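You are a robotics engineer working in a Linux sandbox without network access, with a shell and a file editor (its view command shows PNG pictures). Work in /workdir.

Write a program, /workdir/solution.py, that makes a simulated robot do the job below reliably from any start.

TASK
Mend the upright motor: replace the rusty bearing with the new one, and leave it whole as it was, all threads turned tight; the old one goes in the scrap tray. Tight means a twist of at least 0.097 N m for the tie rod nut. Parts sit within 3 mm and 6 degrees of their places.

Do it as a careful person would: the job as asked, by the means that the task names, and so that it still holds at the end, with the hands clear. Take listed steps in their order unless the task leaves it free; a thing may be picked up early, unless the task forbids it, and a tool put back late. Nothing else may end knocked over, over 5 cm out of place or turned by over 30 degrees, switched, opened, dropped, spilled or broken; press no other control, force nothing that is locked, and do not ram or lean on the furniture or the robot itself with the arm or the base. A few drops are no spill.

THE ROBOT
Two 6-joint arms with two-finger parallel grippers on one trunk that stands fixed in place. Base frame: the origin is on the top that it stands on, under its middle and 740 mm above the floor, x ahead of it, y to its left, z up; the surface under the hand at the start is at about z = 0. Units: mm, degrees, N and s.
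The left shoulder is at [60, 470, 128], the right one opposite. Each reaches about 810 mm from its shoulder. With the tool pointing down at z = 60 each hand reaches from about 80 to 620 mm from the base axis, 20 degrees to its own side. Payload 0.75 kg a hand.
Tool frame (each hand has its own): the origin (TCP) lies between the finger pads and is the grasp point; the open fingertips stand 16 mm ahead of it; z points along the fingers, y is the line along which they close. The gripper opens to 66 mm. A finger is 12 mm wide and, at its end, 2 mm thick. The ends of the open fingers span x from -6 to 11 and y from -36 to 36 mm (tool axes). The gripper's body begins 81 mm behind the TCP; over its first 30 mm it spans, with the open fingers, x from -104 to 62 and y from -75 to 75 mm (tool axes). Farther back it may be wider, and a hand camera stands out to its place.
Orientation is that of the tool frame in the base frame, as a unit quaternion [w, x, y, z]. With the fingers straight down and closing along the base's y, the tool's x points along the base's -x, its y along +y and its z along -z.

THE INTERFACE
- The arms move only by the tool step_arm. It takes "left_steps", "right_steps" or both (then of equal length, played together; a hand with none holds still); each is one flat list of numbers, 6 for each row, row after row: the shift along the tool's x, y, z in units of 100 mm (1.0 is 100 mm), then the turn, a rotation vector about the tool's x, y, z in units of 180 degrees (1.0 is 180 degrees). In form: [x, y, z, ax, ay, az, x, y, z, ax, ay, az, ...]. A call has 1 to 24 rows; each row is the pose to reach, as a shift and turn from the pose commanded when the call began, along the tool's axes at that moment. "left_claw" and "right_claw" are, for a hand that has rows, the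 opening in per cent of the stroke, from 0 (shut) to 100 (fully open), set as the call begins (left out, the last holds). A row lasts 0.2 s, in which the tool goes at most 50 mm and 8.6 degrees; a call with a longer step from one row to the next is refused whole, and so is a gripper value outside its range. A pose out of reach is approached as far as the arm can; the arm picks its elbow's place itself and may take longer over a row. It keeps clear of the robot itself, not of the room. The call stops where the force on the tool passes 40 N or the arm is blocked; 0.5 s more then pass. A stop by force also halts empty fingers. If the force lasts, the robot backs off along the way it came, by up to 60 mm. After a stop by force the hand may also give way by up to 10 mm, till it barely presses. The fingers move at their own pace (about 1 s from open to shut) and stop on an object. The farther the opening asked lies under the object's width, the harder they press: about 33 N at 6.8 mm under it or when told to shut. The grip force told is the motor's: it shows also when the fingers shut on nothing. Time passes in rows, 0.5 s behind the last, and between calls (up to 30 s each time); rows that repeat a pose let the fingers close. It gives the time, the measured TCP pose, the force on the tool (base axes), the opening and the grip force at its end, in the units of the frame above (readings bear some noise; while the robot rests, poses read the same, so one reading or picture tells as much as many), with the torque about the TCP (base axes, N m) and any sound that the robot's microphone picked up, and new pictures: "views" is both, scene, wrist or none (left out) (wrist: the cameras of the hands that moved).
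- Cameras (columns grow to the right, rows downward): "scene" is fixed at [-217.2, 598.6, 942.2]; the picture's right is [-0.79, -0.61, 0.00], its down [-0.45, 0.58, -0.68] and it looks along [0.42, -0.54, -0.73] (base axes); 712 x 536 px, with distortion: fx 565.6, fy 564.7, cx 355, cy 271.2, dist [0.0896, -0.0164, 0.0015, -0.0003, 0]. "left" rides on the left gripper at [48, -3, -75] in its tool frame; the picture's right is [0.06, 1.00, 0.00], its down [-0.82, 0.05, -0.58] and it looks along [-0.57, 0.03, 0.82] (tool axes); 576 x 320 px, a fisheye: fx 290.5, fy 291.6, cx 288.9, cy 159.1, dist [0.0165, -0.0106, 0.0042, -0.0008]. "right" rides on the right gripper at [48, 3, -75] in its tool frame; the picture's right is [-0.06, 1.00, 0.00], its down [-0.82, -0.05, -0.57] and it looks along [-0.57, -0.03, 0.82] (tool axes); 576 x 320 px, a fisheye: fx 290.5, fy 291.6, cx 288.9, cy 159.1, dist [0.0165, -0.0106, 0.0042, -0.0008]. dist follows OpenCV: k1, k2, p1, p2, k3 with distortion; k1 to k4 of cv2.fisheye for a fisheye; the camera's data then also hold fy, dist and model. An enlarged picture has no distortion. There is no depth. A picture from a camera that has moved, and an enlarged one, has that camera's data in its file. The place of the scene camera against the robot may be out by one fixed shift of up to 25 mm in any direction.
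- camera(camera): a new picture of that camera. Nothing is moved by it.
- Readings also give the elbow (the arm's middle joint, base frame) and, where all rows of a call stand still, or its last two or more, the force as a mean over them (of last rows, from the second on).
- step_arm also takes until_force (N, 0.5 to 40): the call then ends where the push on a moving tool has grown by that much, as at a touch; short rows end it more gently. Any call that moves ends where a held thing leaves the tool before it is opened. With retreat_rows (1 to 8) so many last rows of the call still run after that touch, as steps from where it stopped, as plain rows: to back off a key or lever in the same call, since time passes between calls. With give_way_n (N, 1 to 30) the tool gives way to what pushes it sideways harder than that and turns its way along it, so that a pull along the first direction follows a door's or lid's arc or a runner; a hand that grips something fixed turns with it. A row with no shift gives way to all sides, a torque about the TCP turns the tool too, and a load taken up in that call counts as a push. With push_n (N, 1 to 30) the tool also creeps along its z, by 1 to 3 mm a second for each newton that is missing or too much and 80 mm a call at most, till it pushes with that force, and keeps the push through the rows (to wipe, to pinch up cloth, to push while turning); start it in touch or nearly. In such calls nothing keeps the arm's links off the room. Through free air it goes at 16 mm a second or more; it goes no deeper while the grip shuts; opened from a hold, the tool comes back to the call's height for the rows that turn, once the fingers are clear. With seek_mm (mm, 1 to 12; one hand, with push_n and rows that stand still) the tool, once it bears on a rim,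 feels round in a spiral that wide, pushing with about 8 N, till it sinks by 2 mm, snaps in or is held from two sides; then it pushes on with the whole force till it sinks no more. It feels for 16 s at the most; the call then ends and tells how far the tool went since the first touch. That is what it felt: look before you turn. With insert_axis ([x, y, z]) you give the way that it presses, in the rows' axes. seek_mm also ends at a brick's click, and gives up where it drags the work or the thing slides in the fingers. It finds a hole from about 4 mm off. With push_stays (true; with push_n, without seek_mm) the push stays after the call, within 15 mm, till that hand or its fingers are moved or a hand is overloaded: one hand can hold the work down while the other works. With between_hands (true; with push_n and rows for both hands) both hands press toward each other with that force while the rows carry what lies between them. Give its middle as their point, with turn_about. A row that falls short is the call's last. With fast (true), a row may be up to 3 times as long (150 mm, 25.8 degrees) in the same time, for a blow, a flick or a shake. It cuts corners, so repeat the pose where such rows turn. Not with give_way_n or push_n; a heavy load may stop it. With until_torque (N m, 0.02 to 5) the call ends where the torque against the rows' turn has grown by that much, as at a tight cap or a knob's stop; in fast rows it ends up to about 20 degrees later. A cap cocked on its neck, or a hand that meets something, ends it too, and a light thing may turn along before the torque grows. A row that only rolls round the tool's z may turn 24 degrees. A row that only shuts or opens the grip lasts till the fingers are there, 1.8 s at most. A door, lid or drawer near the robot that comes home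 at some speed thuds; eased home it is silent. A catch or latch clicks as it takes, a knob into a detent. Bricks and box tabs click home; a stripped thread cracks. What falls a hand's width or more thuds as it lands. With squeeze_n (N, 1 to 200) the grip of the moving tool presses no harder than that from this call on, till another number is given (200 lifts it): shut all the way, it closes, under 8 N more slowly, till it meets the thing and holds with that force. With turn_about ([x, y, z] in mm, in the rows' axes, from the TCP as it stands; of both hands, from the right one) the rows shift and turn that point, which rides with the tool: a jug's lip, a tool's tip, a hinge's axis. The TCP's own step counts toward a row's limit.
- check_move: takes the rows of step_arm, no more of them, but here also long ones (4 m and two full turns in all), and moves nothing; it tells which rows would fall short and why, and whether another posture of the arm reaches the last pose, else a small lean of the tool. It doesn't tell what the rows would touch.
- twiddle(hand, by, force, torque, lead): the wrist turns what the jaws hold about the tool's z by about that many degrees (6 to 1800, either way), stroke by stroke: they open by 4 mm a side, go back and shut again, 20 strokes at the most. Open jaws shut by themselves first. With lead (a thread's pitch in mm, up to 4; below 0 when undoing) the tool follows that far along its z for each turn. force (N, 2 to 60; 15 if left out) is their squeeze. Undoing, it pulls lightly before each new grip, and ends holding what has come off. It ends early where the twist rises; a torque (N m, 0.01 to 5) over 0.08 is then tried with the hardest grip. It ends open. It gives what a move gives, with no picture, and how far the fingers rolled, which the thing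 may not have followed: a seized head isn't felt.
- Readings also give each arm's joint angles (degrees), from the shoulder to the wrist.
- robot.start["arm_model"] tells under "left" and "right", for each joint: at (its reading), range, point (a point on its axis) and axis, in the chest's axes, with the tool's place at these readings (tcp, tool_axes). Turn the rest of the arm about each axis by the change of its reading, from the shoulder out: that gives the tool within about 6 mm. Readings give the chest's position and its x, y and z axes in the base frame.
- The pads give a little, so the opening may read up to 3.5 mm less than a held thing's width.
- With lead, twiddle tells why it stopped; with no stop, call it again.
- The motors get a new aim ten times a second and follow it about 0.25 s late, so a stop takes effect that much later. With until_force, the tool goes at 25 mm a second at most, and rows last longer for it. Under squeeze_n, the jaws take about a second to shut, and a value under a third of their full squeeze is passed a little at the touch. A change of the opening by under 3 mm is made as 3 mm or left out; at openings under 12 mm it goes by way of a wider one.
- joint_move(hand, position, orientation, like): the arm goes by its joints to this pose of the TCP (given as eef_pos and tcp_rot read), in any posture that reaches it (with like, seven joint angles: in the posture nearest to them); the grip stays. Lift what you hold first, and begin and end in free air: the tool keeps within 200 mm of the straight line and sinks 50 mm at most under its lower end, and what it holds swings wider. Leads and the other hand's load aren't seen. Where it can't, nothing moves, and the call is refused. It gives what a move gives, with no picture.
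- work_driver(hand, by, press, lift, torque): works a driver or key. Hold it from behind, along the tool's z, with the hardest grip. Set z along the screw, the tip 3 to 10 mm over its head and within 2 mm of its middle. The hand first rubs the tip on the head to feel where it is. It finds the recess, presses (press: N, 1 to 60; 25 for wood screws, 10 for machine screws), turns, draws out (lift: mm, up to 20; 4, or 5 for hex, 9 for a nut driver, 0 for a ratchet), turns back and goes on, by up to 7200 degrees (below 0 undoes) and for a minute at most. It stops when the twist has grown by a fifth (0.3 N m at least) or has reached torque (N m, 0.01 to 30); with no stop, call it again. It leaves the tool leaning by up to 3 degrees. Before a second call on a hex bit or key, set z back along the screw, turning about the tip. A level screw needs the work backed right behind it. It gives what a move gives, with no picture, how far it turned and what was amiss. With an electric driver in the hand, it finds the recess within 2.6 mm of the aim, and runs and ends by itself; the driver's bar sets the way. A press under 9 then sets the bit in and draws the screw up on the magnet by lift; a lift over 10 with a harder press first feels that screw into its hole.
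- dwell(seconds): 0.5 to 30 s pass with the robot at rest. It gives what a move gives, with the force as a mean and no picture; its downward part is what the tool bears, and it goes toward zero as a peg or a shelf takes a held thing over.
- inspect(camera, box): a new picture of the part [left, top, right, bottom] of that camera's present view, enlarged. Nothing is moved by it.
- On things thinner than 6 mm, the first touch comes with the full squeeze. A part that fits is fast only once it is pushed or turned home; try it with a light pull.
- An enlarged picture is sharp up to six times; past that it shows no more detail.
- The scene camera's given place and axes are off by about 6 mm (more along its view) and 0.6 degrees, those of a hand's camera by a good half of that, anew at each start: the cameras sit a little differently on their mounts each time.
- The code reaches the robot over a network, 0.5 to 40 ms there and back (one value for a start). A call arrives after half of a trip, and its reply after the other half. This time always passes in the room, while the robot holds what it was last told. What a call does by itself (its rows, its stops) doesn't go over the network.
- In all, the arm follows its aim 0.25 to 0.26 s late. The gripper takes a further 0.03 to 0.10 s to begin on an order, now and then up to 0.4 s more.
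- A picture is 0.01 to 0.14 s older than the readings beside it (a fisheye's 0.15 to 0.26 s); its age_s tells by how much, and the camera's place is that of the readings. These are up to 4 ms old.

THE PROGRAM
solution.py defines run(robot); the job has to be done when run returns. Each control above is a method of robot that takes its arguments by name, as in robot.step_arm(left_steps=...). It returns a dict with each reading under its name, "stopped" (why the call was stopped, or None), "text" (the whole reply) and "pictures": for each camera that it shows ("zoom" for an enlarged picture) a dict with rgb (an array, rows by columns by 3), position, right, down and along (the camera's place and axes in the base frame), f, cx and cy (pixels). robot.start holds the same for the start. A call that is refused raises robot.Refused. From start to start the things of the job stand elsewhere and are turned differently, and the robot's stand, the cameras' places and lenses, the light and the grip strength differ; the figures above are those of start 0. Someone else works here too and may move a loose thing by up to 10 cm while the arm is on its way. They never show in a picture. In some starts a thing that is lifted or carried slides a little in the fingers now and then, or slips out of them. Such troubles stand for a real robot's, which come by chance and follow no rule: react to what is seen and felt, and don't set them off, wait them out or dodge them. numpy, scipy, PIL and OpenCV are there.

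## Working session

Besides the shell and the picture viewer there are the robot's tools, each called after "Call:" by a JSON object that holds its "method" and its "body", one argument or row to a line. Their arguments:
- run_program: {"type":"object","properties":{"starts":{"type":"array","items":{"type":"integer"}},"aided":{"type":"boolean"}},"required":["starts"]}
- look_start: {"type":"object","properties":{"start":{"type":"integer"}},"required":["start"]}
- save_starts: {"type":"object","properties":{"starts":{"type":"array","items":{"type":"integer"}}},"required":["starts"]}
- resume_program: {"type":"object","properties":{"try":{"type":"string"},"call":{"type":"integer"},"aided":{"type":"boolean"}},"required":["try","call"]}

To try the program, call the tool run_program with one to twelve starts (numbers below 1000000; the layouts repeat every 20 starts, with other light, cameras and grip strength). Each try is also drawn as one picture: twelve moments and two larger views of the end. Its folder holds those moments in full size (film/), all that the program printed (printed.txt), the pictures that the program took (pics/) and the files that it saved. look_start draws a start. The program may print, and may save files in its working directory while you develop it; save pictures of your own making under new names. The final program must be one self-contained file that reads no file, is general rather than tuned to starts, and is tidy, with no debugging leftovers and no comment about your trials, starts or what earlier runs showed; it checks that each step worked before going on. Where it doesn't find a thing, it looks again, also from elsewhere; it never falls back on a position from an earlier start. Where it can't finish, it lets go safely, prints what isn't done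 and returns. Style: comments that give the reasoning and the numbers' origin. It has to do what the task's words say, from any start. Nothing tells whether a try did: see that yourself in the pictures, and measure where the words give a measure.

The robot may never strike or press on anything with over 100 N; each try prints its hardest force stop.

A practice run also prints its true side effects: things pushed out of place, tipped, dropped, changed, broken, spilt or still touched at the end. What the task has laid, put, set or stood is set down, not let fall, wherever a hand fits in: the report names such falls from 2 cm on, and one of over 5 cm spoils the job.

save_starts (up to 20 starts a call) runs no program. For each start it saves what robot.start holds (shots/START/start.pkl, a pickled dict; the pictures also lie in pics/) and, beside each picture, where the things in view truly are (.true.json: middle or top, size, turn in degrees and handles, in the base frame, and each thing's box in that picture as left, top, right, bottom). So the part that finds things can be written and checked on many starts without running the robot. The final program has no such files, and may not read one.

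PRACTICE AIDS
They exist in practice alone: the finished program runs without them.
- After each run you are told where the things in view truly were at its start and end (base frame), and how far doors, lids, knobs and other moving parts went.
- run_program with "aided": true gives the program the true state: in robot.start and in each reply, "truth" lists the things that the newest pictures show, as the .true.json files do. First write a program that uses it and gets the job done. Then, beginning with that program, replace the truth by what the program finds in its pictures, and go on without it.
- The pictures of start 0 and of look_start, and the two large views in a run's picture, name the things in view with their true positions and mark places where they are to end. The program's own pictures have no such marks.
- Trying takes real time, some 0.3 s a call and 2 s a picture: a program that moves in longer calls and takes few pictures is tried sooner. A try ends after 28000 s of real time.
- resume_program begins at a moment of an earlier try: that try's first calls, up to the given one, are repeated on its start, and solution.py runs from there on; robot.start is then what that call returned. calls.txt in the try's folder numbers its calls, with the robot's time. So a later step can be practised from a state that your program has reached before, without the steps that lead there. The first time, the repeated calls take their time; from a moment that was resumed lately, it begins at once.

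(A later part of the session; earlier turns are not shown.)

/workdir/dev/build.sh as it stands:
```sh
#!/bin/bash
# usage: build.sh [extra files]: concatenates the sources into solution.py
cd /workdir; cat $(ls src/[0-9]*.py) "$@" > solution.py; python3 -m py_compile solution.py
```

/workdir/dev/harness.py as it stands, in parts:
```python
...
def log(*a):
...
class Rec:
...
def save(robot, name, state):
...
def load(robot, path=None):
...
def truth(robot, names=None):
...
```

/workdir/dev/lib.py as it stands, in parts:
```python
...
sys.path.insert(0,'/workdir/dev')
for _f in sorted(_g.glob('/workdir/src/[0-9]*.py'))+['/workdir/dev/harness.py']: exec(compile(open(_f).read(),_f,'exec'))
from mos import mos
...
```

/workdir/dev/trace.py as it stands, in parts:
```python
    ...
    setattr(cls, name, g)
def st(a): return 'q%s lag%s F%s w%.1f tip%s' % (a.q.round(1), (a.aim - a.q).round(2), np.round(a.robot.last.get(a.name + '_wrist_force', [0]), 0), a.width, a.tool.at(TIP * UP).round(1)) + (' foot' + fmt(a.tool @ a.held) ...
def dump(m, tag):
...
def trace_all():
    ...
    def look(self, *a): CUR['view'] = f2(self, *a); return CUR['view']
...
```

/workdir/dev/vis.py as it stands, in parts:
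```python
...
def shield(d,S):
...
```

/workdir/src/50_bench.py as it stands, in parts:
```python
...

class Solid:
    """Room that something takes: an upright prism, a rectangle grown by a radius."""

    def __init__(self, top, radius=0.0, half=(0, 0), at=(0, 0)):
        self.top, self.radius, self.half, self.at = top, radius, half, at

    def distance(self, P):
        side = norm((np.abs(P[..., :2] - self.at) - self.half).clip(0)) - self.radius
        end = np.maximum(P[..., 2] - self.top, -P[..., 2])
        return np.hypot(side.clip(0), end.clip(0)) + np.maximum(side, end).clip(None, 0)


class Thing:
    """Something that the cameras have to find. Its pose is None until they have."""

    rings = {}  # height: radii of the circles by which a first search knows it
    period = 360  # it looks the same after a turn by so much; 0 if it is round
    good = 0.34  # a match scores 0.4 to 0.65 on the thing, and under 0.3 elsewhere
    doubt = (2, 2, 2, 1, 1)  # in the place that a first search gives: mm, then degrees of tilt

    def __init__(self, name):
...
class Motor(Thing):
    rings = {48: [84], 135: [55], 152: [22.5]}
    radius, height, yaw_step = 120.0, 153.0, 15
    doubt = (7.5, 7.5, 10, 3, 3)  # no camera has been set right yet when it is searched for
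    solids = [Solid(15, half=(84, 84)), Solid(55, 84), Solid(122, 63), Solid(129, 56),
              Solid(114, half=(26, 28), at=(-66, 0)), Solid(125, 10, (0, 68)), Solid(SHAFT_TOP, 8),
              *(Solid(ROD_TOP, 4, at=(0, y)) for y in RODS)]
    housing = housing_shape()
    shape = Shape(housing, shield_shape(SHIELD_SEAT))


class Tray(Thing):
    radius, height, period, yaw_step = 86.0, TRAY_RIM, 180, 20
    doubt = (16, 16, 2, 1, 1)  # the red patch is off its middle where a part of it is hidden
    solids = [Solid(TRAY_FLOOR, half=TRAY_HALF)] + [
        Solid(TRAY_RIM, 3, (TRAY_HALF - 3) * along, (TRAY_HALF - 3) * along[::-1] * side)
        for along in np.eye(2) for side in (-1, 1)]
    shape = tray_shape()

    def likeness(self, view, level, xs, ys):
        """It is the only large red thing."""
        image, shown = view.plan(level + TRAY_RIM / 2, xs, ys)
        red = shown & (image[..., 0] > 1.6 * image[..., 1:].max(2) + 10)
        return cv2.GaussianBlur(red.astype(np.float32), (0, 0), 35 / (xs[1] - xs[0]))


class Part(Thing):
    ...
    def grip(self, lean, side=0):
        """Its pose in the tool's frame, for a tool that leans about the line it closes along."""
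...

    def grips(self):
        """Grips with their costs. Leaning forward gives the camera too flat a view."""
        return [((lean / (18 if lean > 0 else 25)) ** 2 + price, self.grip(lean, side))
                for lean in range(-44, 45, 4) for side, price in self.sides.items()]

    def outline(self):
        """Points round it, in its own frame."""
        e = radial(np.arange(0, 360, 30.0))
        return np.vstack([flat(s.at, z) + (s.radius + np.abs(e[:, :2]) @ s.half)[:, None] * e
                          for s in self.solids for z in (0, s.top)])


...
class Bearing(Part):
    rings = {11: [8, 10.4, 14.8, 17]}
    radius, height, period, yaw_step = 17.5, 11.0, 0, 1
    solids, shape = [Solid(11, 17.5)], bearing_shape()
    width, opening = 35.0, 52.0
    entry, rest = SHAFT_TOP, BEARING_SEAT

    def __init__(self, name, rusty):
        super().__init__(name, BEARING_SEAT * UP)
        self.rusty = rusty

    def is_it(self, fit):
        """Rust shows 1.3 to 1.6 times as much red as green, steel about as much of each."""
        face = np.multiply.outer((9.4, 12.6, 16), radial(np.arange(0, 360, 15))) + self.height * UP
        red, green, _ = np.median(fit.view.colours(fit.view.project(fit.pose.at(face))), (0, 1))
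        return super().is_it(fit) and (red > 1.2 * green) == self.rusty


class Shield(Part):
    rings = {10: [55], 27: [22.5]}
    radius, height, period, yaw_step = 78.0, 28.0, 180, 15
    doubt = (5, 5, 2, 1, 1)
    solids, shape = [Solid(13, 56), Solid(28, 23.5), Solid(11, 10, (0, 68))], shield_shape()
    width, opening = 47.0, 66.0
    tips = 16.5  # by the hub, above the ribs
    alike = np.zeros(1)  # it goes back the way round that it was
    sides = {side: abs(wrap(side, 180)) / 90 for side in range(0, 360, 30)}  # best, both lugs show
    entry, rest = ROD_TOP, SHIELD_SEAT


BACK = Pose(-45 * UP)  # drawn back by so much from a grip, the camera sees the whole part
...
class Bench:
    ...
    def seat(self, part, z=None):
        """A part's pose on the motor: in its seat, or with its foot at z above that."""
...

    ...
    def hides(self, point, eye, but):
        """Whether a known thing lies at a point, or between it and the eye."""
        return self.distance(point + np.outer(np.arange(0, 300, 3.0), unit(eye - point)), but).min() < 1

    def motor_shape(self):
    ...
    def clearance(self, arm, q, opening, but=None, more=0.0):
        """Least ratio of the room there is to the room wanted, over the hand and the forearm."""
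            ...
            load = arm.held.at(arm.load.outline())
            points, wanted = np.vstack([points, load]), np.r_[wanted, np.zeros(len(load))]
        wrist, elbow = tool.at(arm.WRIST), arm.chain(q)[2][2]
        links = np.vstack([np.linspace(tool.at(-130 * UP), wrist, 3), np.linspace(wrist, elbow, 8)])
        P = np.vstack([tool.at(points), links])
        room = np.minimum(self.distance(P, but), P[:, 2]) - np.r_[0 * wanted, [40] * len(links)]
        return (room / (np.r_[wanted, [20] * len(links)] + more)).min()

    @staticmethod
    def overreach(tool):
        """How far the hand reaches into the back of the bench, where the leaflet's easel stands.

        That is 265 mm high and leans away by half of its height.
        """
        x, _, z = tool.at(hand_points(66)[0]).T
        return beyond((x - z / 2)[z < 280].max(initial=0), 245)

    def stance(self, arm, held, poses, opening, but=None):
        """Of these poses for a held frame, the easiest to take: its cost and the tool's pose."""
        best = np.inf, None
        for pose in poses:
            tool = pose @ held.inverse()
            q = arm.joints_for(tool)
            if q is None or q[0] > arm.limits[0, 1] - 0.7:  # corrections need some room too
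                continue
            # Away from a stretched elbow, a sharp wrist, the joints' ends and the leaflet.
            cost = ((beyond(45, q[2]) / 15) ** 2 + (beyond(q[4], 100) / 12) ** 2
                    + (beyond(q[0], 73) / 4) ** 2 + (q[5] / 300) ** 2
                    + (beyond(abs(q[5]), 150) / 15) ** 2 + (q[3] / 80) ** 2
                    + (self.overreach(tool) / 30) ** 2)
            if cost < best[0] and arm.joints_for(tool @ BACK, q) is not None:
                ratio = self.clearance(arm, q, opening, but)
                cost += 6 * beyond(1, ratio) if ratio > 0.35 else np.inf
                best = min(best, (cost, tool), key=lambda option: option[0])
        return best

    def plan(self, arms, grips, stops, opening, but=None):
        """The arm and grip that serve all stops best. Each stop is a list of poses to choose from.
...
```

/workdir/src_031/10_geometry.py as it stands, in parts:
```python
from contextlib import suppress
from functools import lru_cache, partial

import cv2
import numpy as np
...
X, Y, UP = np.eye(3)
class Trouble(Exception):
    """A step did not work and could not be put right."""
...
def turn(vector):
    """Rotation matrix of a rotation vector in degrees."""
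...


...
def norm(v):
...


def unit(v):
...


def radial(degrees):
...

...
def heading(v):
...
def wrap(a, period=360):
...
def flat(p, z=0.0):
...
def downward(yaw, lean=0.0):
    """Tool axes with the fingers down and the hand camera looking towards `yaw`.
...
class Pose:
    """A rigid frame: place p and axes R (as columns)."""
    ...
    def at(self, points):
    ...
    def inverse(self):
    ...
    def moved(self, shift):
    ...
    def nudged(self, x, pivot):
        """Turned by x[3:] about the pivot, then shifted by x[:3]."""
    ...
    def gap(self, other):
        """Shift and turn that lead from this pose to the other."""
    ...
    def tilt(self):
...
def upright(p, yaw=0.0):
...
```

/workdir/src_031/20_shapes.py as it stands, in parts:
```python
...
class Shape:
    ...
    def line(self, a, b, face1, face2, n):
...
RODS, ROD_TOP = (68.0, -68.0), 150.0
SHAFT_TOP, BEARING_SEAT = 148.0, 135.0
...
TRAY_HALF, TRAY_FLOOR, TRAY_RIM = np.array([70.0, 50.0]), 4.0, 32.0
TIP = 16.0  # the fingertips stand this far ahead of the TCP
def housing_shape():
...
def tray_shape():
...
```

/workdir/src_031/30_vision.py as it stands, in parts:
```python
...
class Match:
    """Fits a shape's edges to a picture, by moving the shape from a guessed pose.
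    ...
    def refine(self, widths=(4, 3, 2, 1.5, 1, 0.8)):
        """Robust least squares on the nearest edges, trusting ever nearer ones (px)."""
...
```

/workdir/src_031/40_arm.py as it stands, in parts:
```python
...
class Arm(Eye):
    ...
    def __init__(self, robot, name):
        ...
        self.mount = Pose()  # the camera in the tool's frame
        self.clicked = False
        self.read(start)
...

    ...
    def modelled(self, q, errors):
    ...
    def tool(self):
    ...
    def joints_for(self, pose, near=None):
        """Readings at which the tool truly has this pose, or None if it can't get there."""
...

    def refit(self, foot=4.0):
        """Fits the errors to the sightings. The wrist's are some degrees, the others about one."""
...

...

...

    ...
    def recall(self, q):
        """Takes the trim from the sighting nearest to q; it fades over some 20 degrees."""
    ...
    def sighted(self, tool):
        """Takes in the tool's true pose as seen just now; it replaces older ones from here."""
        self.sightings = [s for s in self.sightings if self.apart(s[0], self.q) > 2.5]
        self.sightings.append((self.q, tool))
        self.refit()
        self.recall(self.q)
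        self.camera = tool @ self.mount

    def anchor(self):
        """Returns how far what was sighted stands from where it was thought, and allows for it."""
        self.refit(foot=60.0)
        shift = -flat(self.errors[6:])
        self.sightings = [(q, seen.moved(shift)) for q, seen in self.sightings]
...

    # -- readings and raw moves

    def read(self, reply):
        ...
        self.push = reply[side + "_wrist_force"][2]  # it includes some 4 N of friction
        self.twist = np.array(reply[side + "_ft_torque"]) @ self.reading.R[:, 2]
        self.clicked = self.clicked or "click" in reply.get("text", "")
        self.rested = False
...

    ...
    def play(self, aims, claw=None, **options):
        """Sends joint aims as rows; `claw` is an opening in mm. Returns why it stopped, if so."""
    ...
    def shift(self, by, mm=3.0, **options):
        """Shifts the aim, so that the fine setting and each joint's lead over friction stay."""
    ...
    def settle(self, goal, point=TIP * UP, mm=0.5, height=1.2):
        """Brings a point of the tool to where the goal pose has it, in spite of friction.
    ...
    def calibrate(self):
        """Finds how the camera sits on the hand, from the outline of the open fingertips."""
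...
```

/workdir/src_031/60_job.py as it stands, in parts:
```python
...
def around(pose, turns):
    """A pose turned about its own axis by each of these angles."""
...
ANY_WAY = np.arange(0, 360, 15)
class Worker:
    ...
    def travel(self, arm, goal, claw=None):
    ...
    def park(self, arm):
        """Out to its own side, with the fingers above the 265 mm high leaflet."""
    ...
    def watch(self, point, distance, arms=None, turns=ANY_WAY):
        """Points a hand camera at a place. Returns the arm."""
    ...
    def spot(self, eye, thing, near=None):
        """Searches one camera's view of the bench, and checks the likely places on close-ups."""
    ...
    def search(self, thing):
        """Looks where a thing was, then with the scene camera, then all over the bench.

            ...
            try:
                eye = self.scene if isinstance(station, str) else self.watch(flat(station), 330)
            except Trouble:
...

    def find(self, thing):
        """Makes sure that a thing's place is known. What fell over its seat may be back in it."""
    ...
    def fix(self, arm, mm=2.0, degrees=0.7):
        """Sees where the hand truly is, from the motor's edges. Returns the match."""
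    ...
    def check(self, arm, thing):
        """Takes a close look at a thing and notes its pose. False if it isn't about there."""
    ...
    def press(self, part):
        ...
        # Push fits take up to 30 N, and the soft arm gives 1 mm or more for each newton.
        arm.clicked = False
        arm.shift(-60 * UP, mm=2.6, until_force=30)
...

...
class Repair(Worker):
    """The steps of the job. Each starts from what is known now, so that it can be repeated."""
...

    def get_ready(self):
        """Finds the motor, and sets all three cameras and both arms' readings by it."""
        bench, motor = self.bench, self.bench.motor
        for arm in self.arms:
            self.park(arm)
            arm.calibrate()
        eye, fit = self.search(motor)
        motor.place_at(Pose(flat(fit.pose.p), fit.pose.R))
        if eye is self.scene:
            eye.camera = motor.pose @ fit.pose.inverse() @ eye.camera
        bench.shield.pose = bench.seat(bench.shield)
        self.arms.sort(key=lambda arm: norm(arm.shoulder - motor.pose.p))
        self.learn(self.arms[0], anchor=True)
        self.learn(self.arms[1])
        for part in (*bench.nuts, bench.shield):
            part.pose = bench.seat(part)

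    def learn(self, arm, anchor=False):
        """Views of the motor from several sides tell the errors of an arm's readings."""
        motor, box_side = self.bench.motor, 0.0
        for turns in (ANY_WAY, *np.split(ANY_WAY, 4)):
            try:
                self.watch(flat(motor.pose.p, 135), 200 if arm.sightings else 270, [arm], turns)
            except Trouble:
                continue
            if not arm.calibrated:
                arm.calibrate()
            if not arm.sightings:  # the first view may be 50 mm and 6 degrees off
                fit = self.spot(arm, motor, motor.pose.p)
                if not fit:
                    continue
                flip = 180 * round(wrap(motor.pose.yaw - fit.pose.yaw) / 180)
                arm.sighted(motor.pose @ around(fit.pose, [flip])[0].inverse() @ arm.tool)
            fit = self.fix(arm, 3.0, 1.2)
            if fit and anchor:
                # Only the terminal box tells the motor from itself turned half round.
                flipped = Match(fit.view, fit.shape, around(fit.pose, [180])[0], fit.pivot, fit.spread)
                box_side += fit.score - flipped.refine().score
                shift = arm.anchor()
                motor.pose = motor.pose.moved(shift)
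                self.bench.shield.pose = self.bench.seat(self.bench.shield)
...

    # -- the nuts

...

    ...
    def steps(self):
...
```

View /workdir/pics/a.png

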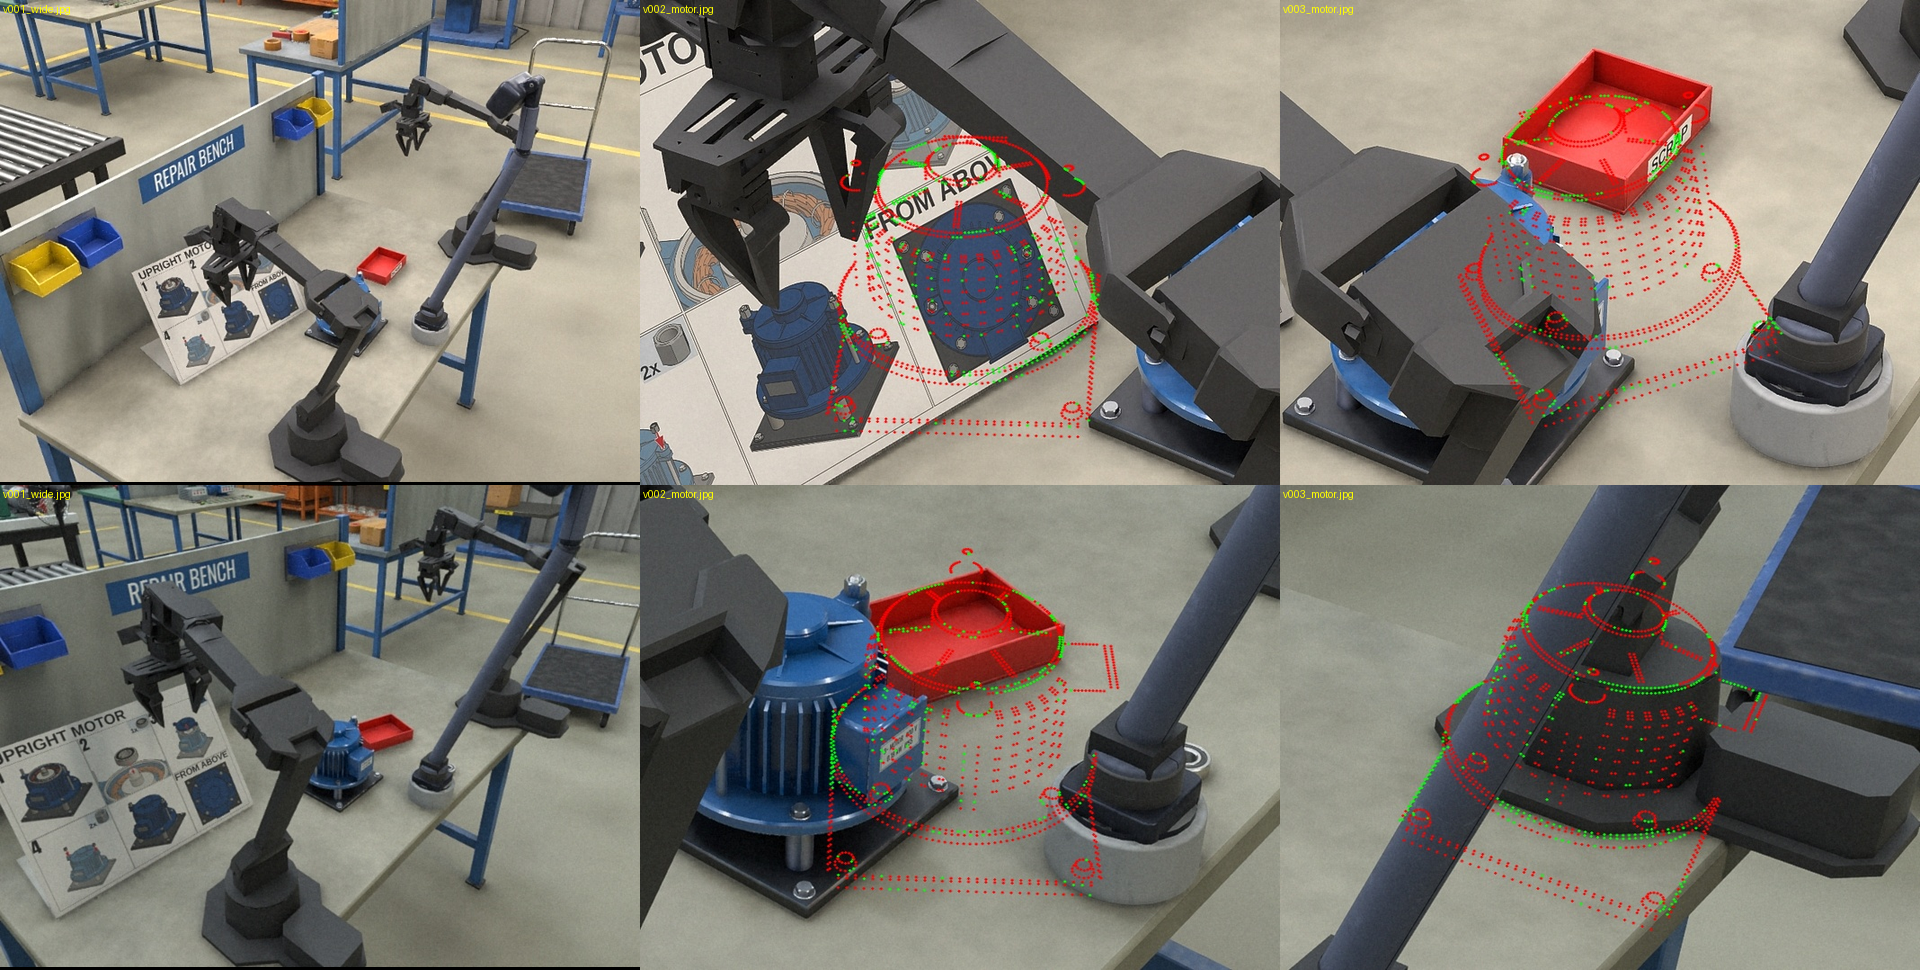

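```bash
cd /workdir; cat > dev/edit.py <<'E'
def sub(path, old, new, count=1):
    path='/workdir/src/'+path; s=open(path).read()
    assert s.count(old)>=1, ('missing', path, old[:60])
    assert count!=1 or s.count(old)==1, ('ambiguous', path, old[:60])
    open(path,'w').write(s.replace(old,new))
def between(path, a, b, new):
    path='/workdir/src/'+path; s=open(path).read()
    assert s.count(a)==1, ('start', a, s.count(a)); i=s.index(a); j=s.index(b,i+1) if b else len(s)
    open(path,'w').write(s[:i]+new+s[j:])
A,B,J='40_arm.py','50_bench.py','60_job.py'
E
python3 - <<'E'
exec(open('/workdir/dev/edit.py').read())
between(A,'    def refit(self, foot=4.0):','    @staticmethod\n    def apart','''    def misfit(self, errors, frame=Pose()):
        """How ill these errors suit the sightings, if those are moved by `frame`.

        The wrist's offsets are some degrees, the other joints' about one.
        """
        gaps = [self.modelled(q, errors).gap(frame @ seen) * [1, 1, 1, 3, 3, 3]
                for q, seen in self.sightings]
        return np.r_[np.ravel(gaps) / 0.6, errors / [1, 0.7, 0.7, 2.5, 2.5, 3, 4, 4, 1.5]]

''')
between(A,'        self.sightings.append((self.q, tool))','    # -- readings and raw moves','''        self.sightings.append((self.q, tool))
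        self.refit(least_squares(self.misfit, self.errors, loss="soft_l1", max_nfev=12).x)

    def refit(self, errors, frame=Pose()):
        self.errors, self.sightings = errors, [(q, frame @ seen) for q, seen in self.sightings]
        self.recall(self.q)
        self.camera = self.tool @ self.mount

''')
sub(A,'self.clicked = False','self.snapped = False  # whether a push fit has been heard going home')
sub(A,'self.clicked = self.clicked or "click" in reply.get("text", "")','self.snapped |= any(sound in reply.get("text", "") for sound in ("snap", "click"))')

between(B,'class Solid:','class Thing:','''class Solid:
    """Room that something takes: an upright prism, a rectangle grown by a radius.

    Unless it is single, it also stands mirrored in the x and y axes.
    """

    def __init__(self, top, radius=0.0, half=(0, 0), at=(0, 0), single=False):
        self.top, self.radius, self.half, self.at, self.single = top, radius, half, at, single

    def distance(self, P):
        xy = P[..., :2] if self.single else np.abs(P[..., :2])
        side = norm((np.abs(xy - self.at) - self.half).clip(0)) - self.radius
        end = np.maximum(P[..., 2] - self.top, -P[..., 2])
        return np.hypot(side.clip(0), end.clip(0)) + np.maximum(side, end).clip(None, 0)


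''')
between(B,'    solids = [Solid(15, half=(84, 84))','    housing = housing_shape()','''    solids = [Solid(10, half=(84, 84)), Solid(15, 6.6, at=(73.1, 73.1)),  # plate and its bolts
              Solid(49, 84), Solid(54.5, 6.6, at=(52.1, 52.1)),  # flange and its bolts
              Solid(123, 63), Solid(114, half=(25, 26), at=(-65, 0), single=True),  # body, box
              Solid(125, 10, (0, 68)), Solid(ROD_TOP, 4, at=(0, 68)), Solid(SHAFT_TOP, 8)]
''')
between(B,'    solids = [Solid(TRAY_FLOOR, half=TRAY_HALF)] + [','    shape = tray_shape()','''    solids = [Solid(TRAY_FLOOR, half=TRAY_HALF)] + [
        Solid(TRAY_RIM, 3, (TRAY_HALF - 3) * along, (TRAY_HALF - 3) * along[::-1])
        for along in np.eye(2)]
''')
between(B,'    def grips(self):','    def outline(self):','''    def grips(self, steepest=24):
        """Grips with their costs. Leaning forward gives the camera too flat a view.

        In a grip steeper than 24 degrees, a part swivels when it is pushed on to the motor.
        """
        return [((lean / (18 if lean > 0 else 25)) ** 2 + price, self.grip(lean, side))
                for lean in range(-steepest, steepest + 1, 4) for side, price in self.sides.items()]

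    def hooks(self):
        """Like grips, but with the shut fingertips set on top of it, and the hand at any roll."""
        hooks = []
        for lean, roll in product(range(20, 57, 3), range(0, 360, 15)):
            R = downward(0, lean) @ turn(roll * UP)
            corner = np.abs(R[2, :2]) @ (5, 1.6)  # the tips' lowest corner is so far under them
            hooks.append(((lean / 50) ** 2,
                          Pose((3, 0, TIP)) @ Pose(self.hook + corner * UP, R).inverse()))
        return hooks

''')
sub(B,'''    width, opening = 35.0, 52.0
''','''    width, opening = 35.0, 52.0
    hook = (-5, 0, 11)
''')
sub(B,'''    tips = 16.5  # by the hub, above the ribs
    alike = np.zeros(1)  # it goes back the way round that it was
    sides = {side: abs(wrap(side, 180)) / 90 for side in range(0, 360, 30)}  # best, both lugs show''',
'''    tips = 13.5  # by the hub, between the ribs
    alike = np.zeros(1)  # it goes back the way round that it was
    sides = {side: abs(wrap(side, 180)) / 90 for side in range(0, 360, 60)}  # best, both lugs show''')
sub(B,'''            q = arm.joints_for(tool)
            if q is None or q[0] > arm.limits[0, 1] - 0.7:  # corrections need some room too
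                continue''','''            q = arm.joints_for(tool)
            # Corrections need some swing too; and near the shoulder the arm is in its own way.
            if q is None or q[0] > arm.limits[0, 1] - 0.7 or min(
                    norm((p - arm.shoulder)[:2]) for p in (tool.p, tool.at(arm.WRIST))) < 200:
                continue''')
sub(B,'''        """Whether a known thing lies at a point, or between it and the eye."""
        return self.distance(point + np.outer(np.arange(0, 300, 3.0), unit(eye - point)), but).min() < 1''',
'''        """Whether a known thing lies at a point, or between it and the eye."""
        ray = point + np.outer(np.arange(0, 300, 3.0), unit(eye - point))
        return self.distance(ray, but).min() < 1''')
sub('10_geometry.py','from functools import lru_cache, partial\n','from functools import lru_cache, partial\nfrom itertools import product\n')

between(J,'    def get_ready(self):','    # -- the nuts','''    def get_ready(self):
        """Finds the motor, and sets all three cameras and both arms' readings by it."""
        bench, motor = self.bench, self.bench.motor
        for arm in self.arms:
            self.park(arm)
            arm.calibrate()
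        eye, fit = self.search(motor)
        seen_from = fit.pose.inverse() @ eye.camera
        motor.pose = upright(flat(fit.pose.p), fit.pose.yaw)
        bench.shield.pose = bench.seat(bench.shield)
        self.arms.sort(key=lambda arm: norm(arm.shoulder - motor.pose.p))
        box_side = sum(self.learn(arm) for arm in self.arms)
        if not box_side:
            raise Trouble("the hand cameras do not find the motor")
        if eye is self.scene:
            eye.camera = motor.pose @ seen_from
        if box_side < 0:
            motor.pose = around(motor.pose, [180])[0]
        for part in (*bench.nuts, bench.shield):
            part.pose = bench.seat(part)

    def learn(self, arm):
        """Views of the motor from several sides tell the errors of an arm's readings.

        Only the terminal box tells the motor from itself turned half round. Returns how much
        better it fits on the side where it is supposed to be.
        """
        motor, box_side = self.bench.motor, 0.0
        for turns in (ANY_WAY, *np.split(ANY_WAY, 4)):
            try:
                self.watch(flat(motor.pose.p, 135), 200 if arm.sightings else 270, [arm], turns)
            except Trouble:
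                continue
            if not arm.calibrated:
                arm.calibrate()
            if not arm.sightings:  # the first view may be 50 mm and 6 degrees off
                fit = self.spot(arm, motor, motor.pose.p)
                if not fit:
                    continue
                flip = 180 * round(wrap(motor.pose.yaw - fit.pose.yaw) / 180)
                arm.sighted(motor.pose @ around(fit.pose, [flip])[0].inverse() @ arm.tool)
            fit = self.fix(arm, 3.0, 1.2)
            if fit:
                other = Match(fit.view, fit.shape, *around(fit.pose, [180]), fit.pivot, fit.spread)
                box_side += fit.score - other.refine().score
                self.anchor()
        return box_side

    def anchor(self):
        """Shifts and turns the motor to where the errors of both arms come out least."""
        bench = self.bench

        def split(x):
            frame = Pose().nudged(np.r_[x[:2], 0, 0, 0, x[2]], bench.motor.pose.p)
            return [(arm, errors, frame) for arm, errors in zip(self.arms, np.split(x[3:], 2))]

        def misfit(x):
            return np.concatenate([arm.misfit(errors, frame) for arm, errors, frame in split(x)])

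        start = np.r_[0, 0, 0, self.arms[0].errors, self.arms[1].errors]
        for arm, errors, frame in split(least_squares(misfit, start, loss="soft_l1", max_nfev=30).x):
            arm.refit(errors, frame)
        bench.motor.pose = frame @ bench.motor.pose
        bench.shield.pose = bench.seat(bench.shield)

''')
sub(J,'eye = self.scene if isinstance(station, str) else self.watch(flat(station), 330)','''eye = (self.scene if isinstance(station, str)
                       else self.watch(flat(station, thing.height / 2), 330))''')
sub(J,'arm.clicked','arm.snapped',2)
E
cat > dev/hk.py <<'E'
exec(open('/workdir/dev/lib.py').read())
class Fake:
    def __init__(s,k): s.start=pickle.load(open(f'/workdir/shots/{k}/start.pkl','rb'))
job=Repair(Fake(0)); b=job.bench
b.motor.pose=upright(flat(tuple(map(float,sys.argv[1].split(',')))))
Bearing.hook=tuple(map(float,sys.argv[2].split(',')))
for p in sys.argv[3:]:
    b.new.pose=upright(flat(tuple(map(float,p.split(','))))); t=time.time()
    c,way=b.plan(job.arms,b.new.grips(44),[around(b.new.pose,ANY_WAY)],52,b.new)
    print(p,'grip',way and (way[0].name,way[2][0].tilt.round(),round(c,1)),'%.0fs'%(time.time()-t))
    c,way=b.plan(job.arms,b.new.hooks(),[around(b.new.pose,np.arange(0,360,3))],0,b.new)
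    if way: arm,held,(tool,)=way; q=arm.joints_for(tool); print('   hook',arm.name,tool.tilt.round(),heading(tool.R[:,2]).round(),q.round(),'ratio %.2f cost %.1f'%(b.clearance(arm,q,0,b.new),c),'%.0fs'%(time.time()-t))
    else: print('   none','%.0fs'%(time.time()-t))
E
(python3 dev/hk.py 200,100 -5,0,11 82,72 > /tmp/a.txt 2>&1 &  python3 dev/hk.py 200,-100 -5,0,11 52,-149 > /tmp/b.txt 2>&1; wait); cat /tmp/a.txt /tmp/b.txt
```

```text
82,72 grip None 0s
   hook right 50.0 120.0 [ 75.  28. 107.  83.  33. 156.] ratio 0.37 cost 6.9 52s
52,-149 grip ('right', np.float64(36.0), np.float64(5.1)) 0s
   hook right 29.0 129.0 [ 76.  -2. 141.  48.  32. -48.] ratio 1.04 cost 1.4 32s
```

```bash
cd /workdir; cat > dev/t14.py <<'E'

def run(robot):
    robot = CUR['r'] = Rec(robot); trace_all(); job = Repair(robot); b = job.bench; part = b.new
    for name, step in job.steps()[:3]: step()
    save(robot, 3, job); truth(robot)
    hard = norm(part.pose.p[:2] - (82, 72)) < 40; data = []
    def rec(arm, tag):
        r = robot.last; data.append((arm.name, tag, arm.q.copy(), arm.aim.copy(), r[arm.name + '_wrist_force'], r[arm.name + '_ft_torque'])); log('  ', tag, st(arm), r[arm.name + '_ft_torque'])
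        pickle.dump(data, open('data.pkl', 'wb'))
    def hooks():
        if hard: return part.hooks()
        return [(0, Pose((3, 0, TIP)) @ Pose(part.hook + np.abs(R[2, :2]) @ (5, 1.6) * UP, R).inverse()) for R in (downward(0, 49) @ turn(r * UP) for r in (255, 270, 285))]
    for n, hook in enumerate([(-5, 0, 11), (-12, 0, 11), (0, 0, 11)]):
        Bearing.hook = hook
        for _ in range(3):
            job.find(part); place = part.pose
            arm, held, (tool,) = job.plan(hooks(), [around(place, np.arange(0, 360, 3))], 0, part)
            job.travel(arm, tool @ BACK, claw=0)
            if job.check(arm, part) and norm(part.pose.p - place.p) < 12: break
        goal = tool.moved(part.pose.p - place.p); p0 = part.pose.p
        log('line', arm.line(goal.moved(5 * UP), mm=8, until_force=25)); arm.settle(goal.moved(5 * UP), mm=1, height=2); rec(arm, 'over')
        dump(arm.look(p0, 40), 'over'); dump(job.scene.look(p0 + 40 * UP, 130), 'scene')
        for k in range(5): arm.shift(-3 * UP); rec(arm, 'down')
        dump(arm.look(p0, 40), 'down')
        if not hard and n == 2:
            for j in range(5):
                for d in (1, -2, 1): arm.play([arm.aim + d * np.eye(6)[j] * (1 if j < 3 else 2)] * 2); rec(arm, 'j%d' % j)
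        back = -heading(tool.R[:, 2]); way = radial(heading(-tool.R[:, 2]) + (-32 if n != 1 else 32))
        for k in range(3 if not hard else 6): arm.shift(20 * way, mm=4); rec(arm, 'drag')
        dump(arm.look(arm.tool.at(TIP * UP), 40), 'dragged')
        arm.shift(20 * UP); part.pose = upright(flat(arm.tool.at(TIP * UP)))
        arm.line(arm.tool @ Pose(-25 * UP), mm=12); job.check(arm, part); log('MOVED', hook, (part.pose.p - p0) if part.pose else None, way); truth(robot, ['bearing'])
        if hard: break
    job.park(job.arm)
E
dev/build.sh dev/harness.py dev/trace.py dev/t14.py
```

```text
(no output)
```

Call:
{"method": "run_program", "body": {
  "starts": [2,10,6],
  "aided": true
}}

```text
start 2: the program ran to its end; ended at 161 s after 89 calls; force stops 0; side effects: none; picture: runs/034_start2/film.png
truly, at the start (base frame, mm): ribbed end shield middle [200.0, 100.0, 139.0], turned -90.0 degrees; new bearing middle [82.0, 72.0, 6.0], turned 79.0 degrees; tie rod nut middle [200.0, 168.0, 142.0], turned -90.0 degrees; tie rod nut middle [200.0, 32.0, 142.0], turned -90.0 degrees; scrap tray top [251.0, -85.0, 4.0], turned -165.0 degrees; leaflet middle [510.0, 430.0, 133.0], turned -90.0 degrees
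truly, at the end (base frame, mm): ribbed end shield middle [200.0, 100.0, 139.0], turned -90.0 degrees; new bearing middle [72.0, -50.0, 6.0], turned 77.0 degrees; tie rod nut middle [200.0, 168.0, 142.0], turned -90.0 degrees; tie rod nut middle [200.0, 32.0, 142.0], turned -90.0 degrees; scrap tray top [260.0, -99.0, 4.0], turned -155.0 degrees; leaflet middle [510.0, 430.0, 133.0], turned -90.0 degrees

start 10: the program crashed; ended at 100 s after 56 calls; force stops 0; side effects: none; picture: runs/034_start10/film.png
truly, at the start (base frame, mm): ribbed end shield middle [200.0, 100.0, 139.0], turned -90.0 degrees; new bearing middle [215.0, -53.0, 6.0], turned -170.0 degrees; tie rod nut middle [200.0, 168.0, 142.0], turned -90.0 degrees; tie rod nut middle [200.0, 32.0, 142.0], turned -90.0 degrees; scrap tray top [250.0, -200.0, 4.0], turned -90.0 degrees; leaflet middle [457.0, 277.0, 133.0], turned -100.0 degrees; scrap tray middle [250.0, -200.0, 16.0], turned -90.0 degrees
truly, at the end (base frame, mm): ribbed end shield middle [200.0, 100.0, 139.0], turned -90.0 degrees; new bearing middle [215.0, -53.0, 6.0], turned -170.0 degrees; tie rod nut middle [200.0, 168.0, 142.0], turned -90.0 degrees; tie rod nut middle [200.0, 32.0, 142.0], turned -90.0 degrees; scrap tray top [250.0, -200.0, 4.0], turned -90.0 degrees; scrap tray middle [250.0, -200.0, 16.0], turned -90.0 degrees; leaflet middle [457.0, 277.0, 133.0], turned -100.0 degrees
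Traceback (most recent call last):
  File "solution.py", line 1877, in run
    job.travel(arm, tool @ BACK, claw=0)
    ~~~~~~~~~~^^^^^^^^^^^^^^^^^^^^^^^^^^
  File "solution.py", line 1816, in g
    try: out = f(self, *a, **k)
               ~^^^^^^^^^^^^^^^
  File "solution.py", line 1203, in travel
    raise Trouble(f"the {arm.name} arm was stopped: {stopped}")
<run_path>.Trouble: the right arm was stopped: short of its aim

start 6: the program crashed; ended at 126 s after 72 calls; force stops 0; side effects: none; picture: runs/034_start6/film.png
truly, at the start (base frame, mm): ribbed end shield middle [200.0, 100.0, 139.0], turned -90.0 degrees; new bearing middle [221.0, -35.0, 6.0], turned 42.0 degrees; tie rod nut middle [200.0, 168.0, 142.0], turned -90.0 degrees; tie rod nut middle [200.0, 32.0, 142.0], turned -90.0 degrees; scrap tray top [250.0, -200.0, 4.0], turned -90.0 degrees; leaflet middle [479.0, 272.0, 133.0], turned -104.0 degrees; scrap tray middle [250.0, -200.0, 16.0], turned -90.0 degrees
truly, at the end (base frame, mm): ribbed end shield middle [200.0, 100.0, 139.0], turned -90.0 degrees; new bearing middle [221.0, -35.0, 6.0], turned 42.0 degrees; tie rod nut middle [200.0, 168.0, 142.0], turned -90.0 degrees; tie rod nut middle [200.0, 32.0, 142.0], turned -90.0 degrees; scrap tray top [250.0, -200.0, 4.0], turned -90.0 degrees; scrap tray middle [250.0, -200.0, 16.0], turned -90.0 degrees; leaflet middle [479.0, 272.0, 133.0], turned -104.0 degrees
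Traceback (most recent call last):
  File "solution.py", line 1877, in run
    job.travel(arm, tool @ BACK, claw=0)
    ~~~~~~~~~~^^^^^^^^^^^^^^^^^^^^^^^^^^
  File "solution.py", line 1816, in g
    try: out = f(self, *a, **k)
               ~^^^^^^^^^^^^^^^
  File "solution.py", line 1200, in travel
    raise Trouble(f"the {arm.name} arm has no clear way to {goal.p.round()}")
<run_path>.Trouble: the right arm has no clear way to [220. -81.  53.]
```

```bash
cd /workdir; grep -E '< learn' runs/034_start*/log.txt | cut -c1-220; sed -n '/CHECKPOINT/,$p' runs/034_start2/log.txt | cut -c1-260; echo; sed -n '/CHECKPOINT/,$p' runs/034_start10/log.txt | cut -c1-300; tail -3 runs/034_start10/calls.txt | cut -c1-300; ls runs/034_start2/v*.jpg | tail -8
```

```text
runs/034_start10/log.txt:< learn -> 0.22 err [ 0.    0.09  0.23 -3.54  0.08  1.64 -0.   -0.   -0.56] motor <[206.7 107.6   0. ] y1.0 t0.0> (19c 6.8s)
runs/034_start10/log.txt:< learn -> 0.09 err [ 0.39  0.43 -0.35 -1.73  0.14 -1.62  0.19  3.32  0.06] motor <[202.5 101.8   0. ] y0.4 t0.0> (18c 6.5s)
runs/034_start2/log.txt:< learn -> 0.18 err [-0.   -0.1   0.04  0.   -0.04  4.56  0.   -0.   -0.41] motor <[200.5 100.9   0. ] y0.1 t0.0> (20c 6.9s)
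runs/034_start2/log.txt:< learn -> 0.12 err [ 0.28  0.33 -0.04 -0.73 -1.87 -2.11 -0.69  1.29 -0.15] motor <[204.3 100.4   0. ] y0.6 t0.0> (18c 6.6s)
runs/034_start6/log.txt:< learn -> 0.21 err [-0.   -0.13 -0.04 -0.52  1.27  1.9   0.    0.   -0.42] motor <[197.6 102.3   0. ] y0.4 t0.0> (19c 6.7s)
runs/034_start6/log.txt:< learn -> 0.08 err [-1.51 -0.25 -0.19  5.28  0.35  1.99  0.68 -1.06  0.15] motor <[197.8 104.    0. ] y0.5 t0.0> (15c 5.3s)
CHECKPOINT 3 call 55 t 87.4
   TRUE ribbed end shield [200.0, 100.0, 139.0] [156.0, 112.0, 28.0] yaw -90.0 tilt 0
   TRUE new bearing [82.0, 72.0, 6.0] [35.0, 35.0, 11.0] yaw 79.0 tilt 0
   TRUE tie rod nut [200.0, 168.0, 142.0] [15.0, 13.0, 11.0] yaw -90.0 tilt 0
   TRUE tie rod nut [200.0, 32.0, 142.0] [15.0, 13.0, 11.0] yaw -90.0 tilt 0
   TRUE scrap tray None [128.0, 88.0] yaw -165.0 tilt None
   TRUE leaflet [510.0, 430.0, 133.0] [420.0, 193.0, 265.0] yaw -90.0 tilt 0
   TRUE scrap tray [251.0, -85.0, 16.0] [140.0, 100.0, 32.0] yaw -165.0 tilt 0
> find(new bearing)  #56
travel(right, <[104.6  26.6  55. ] y46.2 t53.0>) -> None q[ 71.1  20.  114.6  87.7  36.3 124.3] lag[ 0.18 -0.01 -0.12  0.84  0.14 -0.89] F[0. 2. 3.] w0.0 tip[101.4  38.3  45.8] (1c 0.2s)
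 match(., [82.1 76.5  5.4], [3..5], None) -> fit(0.48/98 <[84.4 73.6  2. ] y0.0 t0.9> d[ 2.3 -3.  -3.4  0.9  0.2  0. ]) new bearing v022 (0c 0.2s)
check(right, new bearing) -> True <[84.4 73.6  2. ] y0.0 t0.0> (2c 0.3s)
line None
settle(<[90.6 55.8 29.6] y46.2 t53.0>) -> True gap[-0.57 -0.76  0.27 -0.39  0.29 -0.56] (4c 0.0s)
   over q[ 74.4  27.  109.3  92.6  34.7 120.5] lag[-0.14 -1.53  0.06  0.31 -0.08  0.39] F[ 0.  5. -2.] w0.0 tip[85.3 67.9 19.7] [0.01, -0.15, -0.02]
shift([-0. -0. -3.]) -> None q[ 74.4  27.  109.2  93.2  34.7 120.1] lag[-0.13 -1.15  0.15  0.37 -0.1  -0.01] F[0. 3. 0.] w0.0 tip[85.6 68.9 20.6] (1c 0.0s)
   down q[ 74.4  27.  109.2  93.2  34.7 120.1] lag[-0.13 -1.15  0.15  0.37 -0.1  -0.01] F[0. 3. 0.] w0.0 tip[85.6 68.9 20.6] [-0.03, -0.07, -0.05]
shift([-0. -0. -3.]) -> None q[ 74.4  27.  109.4  93.9  34.6 119.4] lag[-0.12 -0.72  0.03  0.33  0.05 -0.1 ] F[1. 3. 0.] w0.0 tip[86.1 68.9 20.6] (1c 0.0s)
   down q[ 74.4  27.  109.4  93.9  34.6 119.4] lag[-0.12 -0.72  0.03  0.33  0.05 -0.1 ] F[1. 3. 0.] w0.0 tip[86.1 68.9 20.6] [0.0, 0.0, 0.11]
shift([-0. -0. -3.]) -> None q[ 74.4  27.1 109.5  94.5  34.5 118.9] lag[-0.13 -0.43  0.05  0.37  0.13 -0.45] F[-0.  2.  3.] w0.0 tip[86.4 69.4 20.1] (1c 0.0s)
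   down q[ 74.4  27.1 109.5  94.5  34.5 118.9] lag[-0.13 -0.43  0.05  0.37  0.13 -0.45] F[-0.  2.  3.] w0.0 tip[86.4 69.4 20.1] [-0.06, -0.01, 0.02]
shift([-0. -0. -3.]) -> None q[ 74.4  27.5 109.5  95.2  34.5 118. ] lag[-0.15 -0.35  0.02  0.36  0.22 -0.34] F[1. 3. 4.] w0.0 tip[86.5 69.3 17.5] (1c 0.0s)
   down q[ 74.4  27.5 109.5  95.2  34.5 118. ] lag[-0.15 -0.35  0.02  0.36  0.22 -0.34] F[1. 3. 4.] w0.0 tip[86.5 69.3 17.5] [-0.04, -0.01, -0.01]
shift([-0. -0. -3.]) -> None q[ 74.4  27.8 109.7  95.9  34.5 117.2] lag[-0.12 -0.26 -0.13  0.33  0.23 -0.3 ] F[1. 2. 2.] w0.0 tip[86.5 68.5 14.4] (1c 0.0s)
   down q[ 74.4  27.8 109.7  95.9  34.5 117.2] lag[-0.12 -0.26 -0.13  0.33  0.23 -0.3 ] F[1. 2. 2.] w0.0 tip[86.5 68.5 14.4] [-0.05, -0.05, -0.08]
shift([ -1.7 -19.9  -0. ]) -> None q[ 73.9  25.9 114.   99.   35.4 113.5] lag[-0.26 -0.87  0.41  0.01  0.02 -0.53] F[1. 8. 1.] w0.0 tip[83.5 50.8 12.8] (1c 0.0s)
   drag q[ 73.9  25.9 114.   99.   35.4 113.5] lag[-0.26 -0.87  0.41  0.01  0.02 -0.53] F[1. 8. 1.] w0.0 tip[83.5 50.8 12.8] [0.01, -0.07, -0.08]
shift([ -1.7 -19.9  -0. ]) -> None q[ 73.4  23.6 118.6 101.7  36.3 109.6] lag[-0.34 -0.95  0.42 -0.23 -0.05 -0.23] F[1. 8. 2.] w0.0 tip[80.8 30.8 12.7] (1c 0.0s)
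   drag q[ 73.4  23.6 118.6 101.7  36.3 109.6] lag[-0.34 -0.95  0.42 -0.23 -0.05 -0.23] F[1. 8. 2.] w0.0 tip[80.8 30.8 12.7] [-0.03, -0.01, -0.05]
shift([ -1.7 -19.9  -0. ]) -> None q[ 72.7  21.2 123.2 103.8  37.1 106.2] lag[-0.37 -0.91  0.37 -0.17  0.02 -0.19] F[2. 8. 1.] w0.0 tip[79.  10.3 12.7] (1c 0.0s)
   drag q[ 72.7  21.2 123.2 103.8  37.1 106.2] lag[-0.37 -0.91  0.37 -0.17  0.02 -0.19] F[2. 8. 1.] w0.0 tip[79.  10.3 12.7] [-0.07, -0.05, 0.0]
shift([ -1.7 -19.9  -0. ]) -> None q[ 71.9  19.  127.5 105.8  38.1 102.9] lag[-0.33 -1.07  0.45 -0.45 -0.04 -0.03] F[2. 8. 1.] w0.0 tip[77.8 -9.2 12.6] (1c 0.0s)
   drag q[ 71.9  19.  127.5 105.8  38.1 102.9] lag[-0.33 -1.07  0.45 -0.45 -0.04 -0.03] F[2. 8. 1.] w0.0 tip[77.8 -9.2 12.6] [-0.04, -0.03, -0.1]
shift([ -1.7 -19.9  -0. ]) -> None q[ 71.   16.6 132.  107.1  39.  100.2] lag[-0.31 -0.88  0.24 -0.22  0.05 -0.13] F[ 0.  6. -0.] w0.0 tip[ 75.8 -30.7  12.7] (1c 0.0s)
   drag q[ 71.   16.6 132.  107.1  39.  100.2] lag[-0.31 -0.88  0.24 -0.22  0.05 -0.13] F[ 0.  6. -0.] w0.0 tip[ 75.8 -30.7  12.7] [-0.04, 0.0, -0.04]
shift([ -1.7 -19.9  -0. ]) -> None q[ 69.9  14.5 136.  108.   40.1  97.8] lag[-0.21 -1.01  0.39  0.03  0.08 -0.34] F[ 2.  6. -1.] w0.0 tip[ 74.8 -50.6  12.5] (1c 0.0s)
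   drag q[ 69.9  14.5 136.  108.   40.1  97.8] lag[-0.21 -1.01  0.39  0.03  0.08 -0.34] F[ 2.  6. -1.] w0.0 tip[ 74.8 -50.6  12.5] [-0.05, 0.01, -0.07]
shift([ 0.  0. 20.]) -> None q[ 69.7  10.9 136.2 102.9  38.9 103.8] lag[-0.07 -1.29 -0.33  0.08  0.09  0.16] F[ 1.  3. -5.] w0.0 tip[ 74.8 -54.7  27.4] (1c 0.0s)
 match(., [ 74.8 -54.7   0. ], [3..5], None) -> fit(0.47/79 <[ 75.1 -48.3   2. ] y0.0 t1.0> d[0.4 6.4 2.  0.9 0.4 0. ]) new bearing v027 (0c 0.2s)
check(right, new bearing) -> True <[ 75.1 -48.3   2. ] y-0.0 t0.0> (2c 0.2s)
MOVED (-5, 0, 11) [  -9.29 -121.84    0.01] [-0.09 -1.   -0.  ]
   TRUE new bearing [72.0, -50.0, 6.0] [35.0, 35.0, 11.0] yaw 77.0 tilt 0
travel(right, <[ 285. -437.  310.] y180.0 t0.0>) -> None q[  7.6 -22.9  96.7   0.7 108.1  10.5] lag[-0.2   0.08 -1.05 -0.09 -0.1  -0.36] F[-4.  0. -5.] w66.0 tip[ 284.2 -437.5  294.1] (2c 0.1s)

CHECKPOINT 3 call 53 t 89.8
   TRUE ribbed end shield [200.0, 100.0, 139.0] [156.0, 112.0, 28.0] yaw -90.0 tilt 0
   TRUE new bearing [215.0, -53.0, 6.0] [35.0, 35.0, 11.0] yaw -170.0 tilt 0
   TRUE tie rod nut [200.0, 168.0, 142.0] [15.0, 13.0, 11.0] yaw -90.0 tilt 0
   TRUE tie rod nut [200.0, 32.0, 142.0] [15.0, 13.0, 11.0] yaw -90.0 tilt 0
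   TRUE scrap tray None [128.0, 88.0] yaw -90.0 tilt None
   TRUE leaflet [457.0, 277.0, 133.0] [420.0, 193.0, 265.0] yaw -100.0 tilt 0
   TRUE scrap tray [250.0, -200.0, 16.0] [140.0, 100.0, 32.0] yaw -90.0 tilt 0
> find(new bearing)  #54
   CALL 56 step_arm {'right_claw': 0.0} -> right hand out of reach, approached as far as the arm can: row 17 (row 17: the arm can't take that pose from this posture; short by 12.0 mm and 4.0 degrees)
! travel: the right arm was stopped: short of its aim
54 89.8 s camera
55 96.2 s step_arm
56 100.4 s step_arm
runs/034_start2/v020_new_bearing.jpg
runs/034_start2/v021_new_bearing.jpg
runs/034_start2/v022_new_bearing.jpg
runs/034_start2/v023_over.jpg
runs/034_start2/v024_scene.jpg
runs/034_start2/v025_down.jpg
runs/034_start2/v026_dragged.jpg
runs/034_start2/v027_new_bearing.jpg
```

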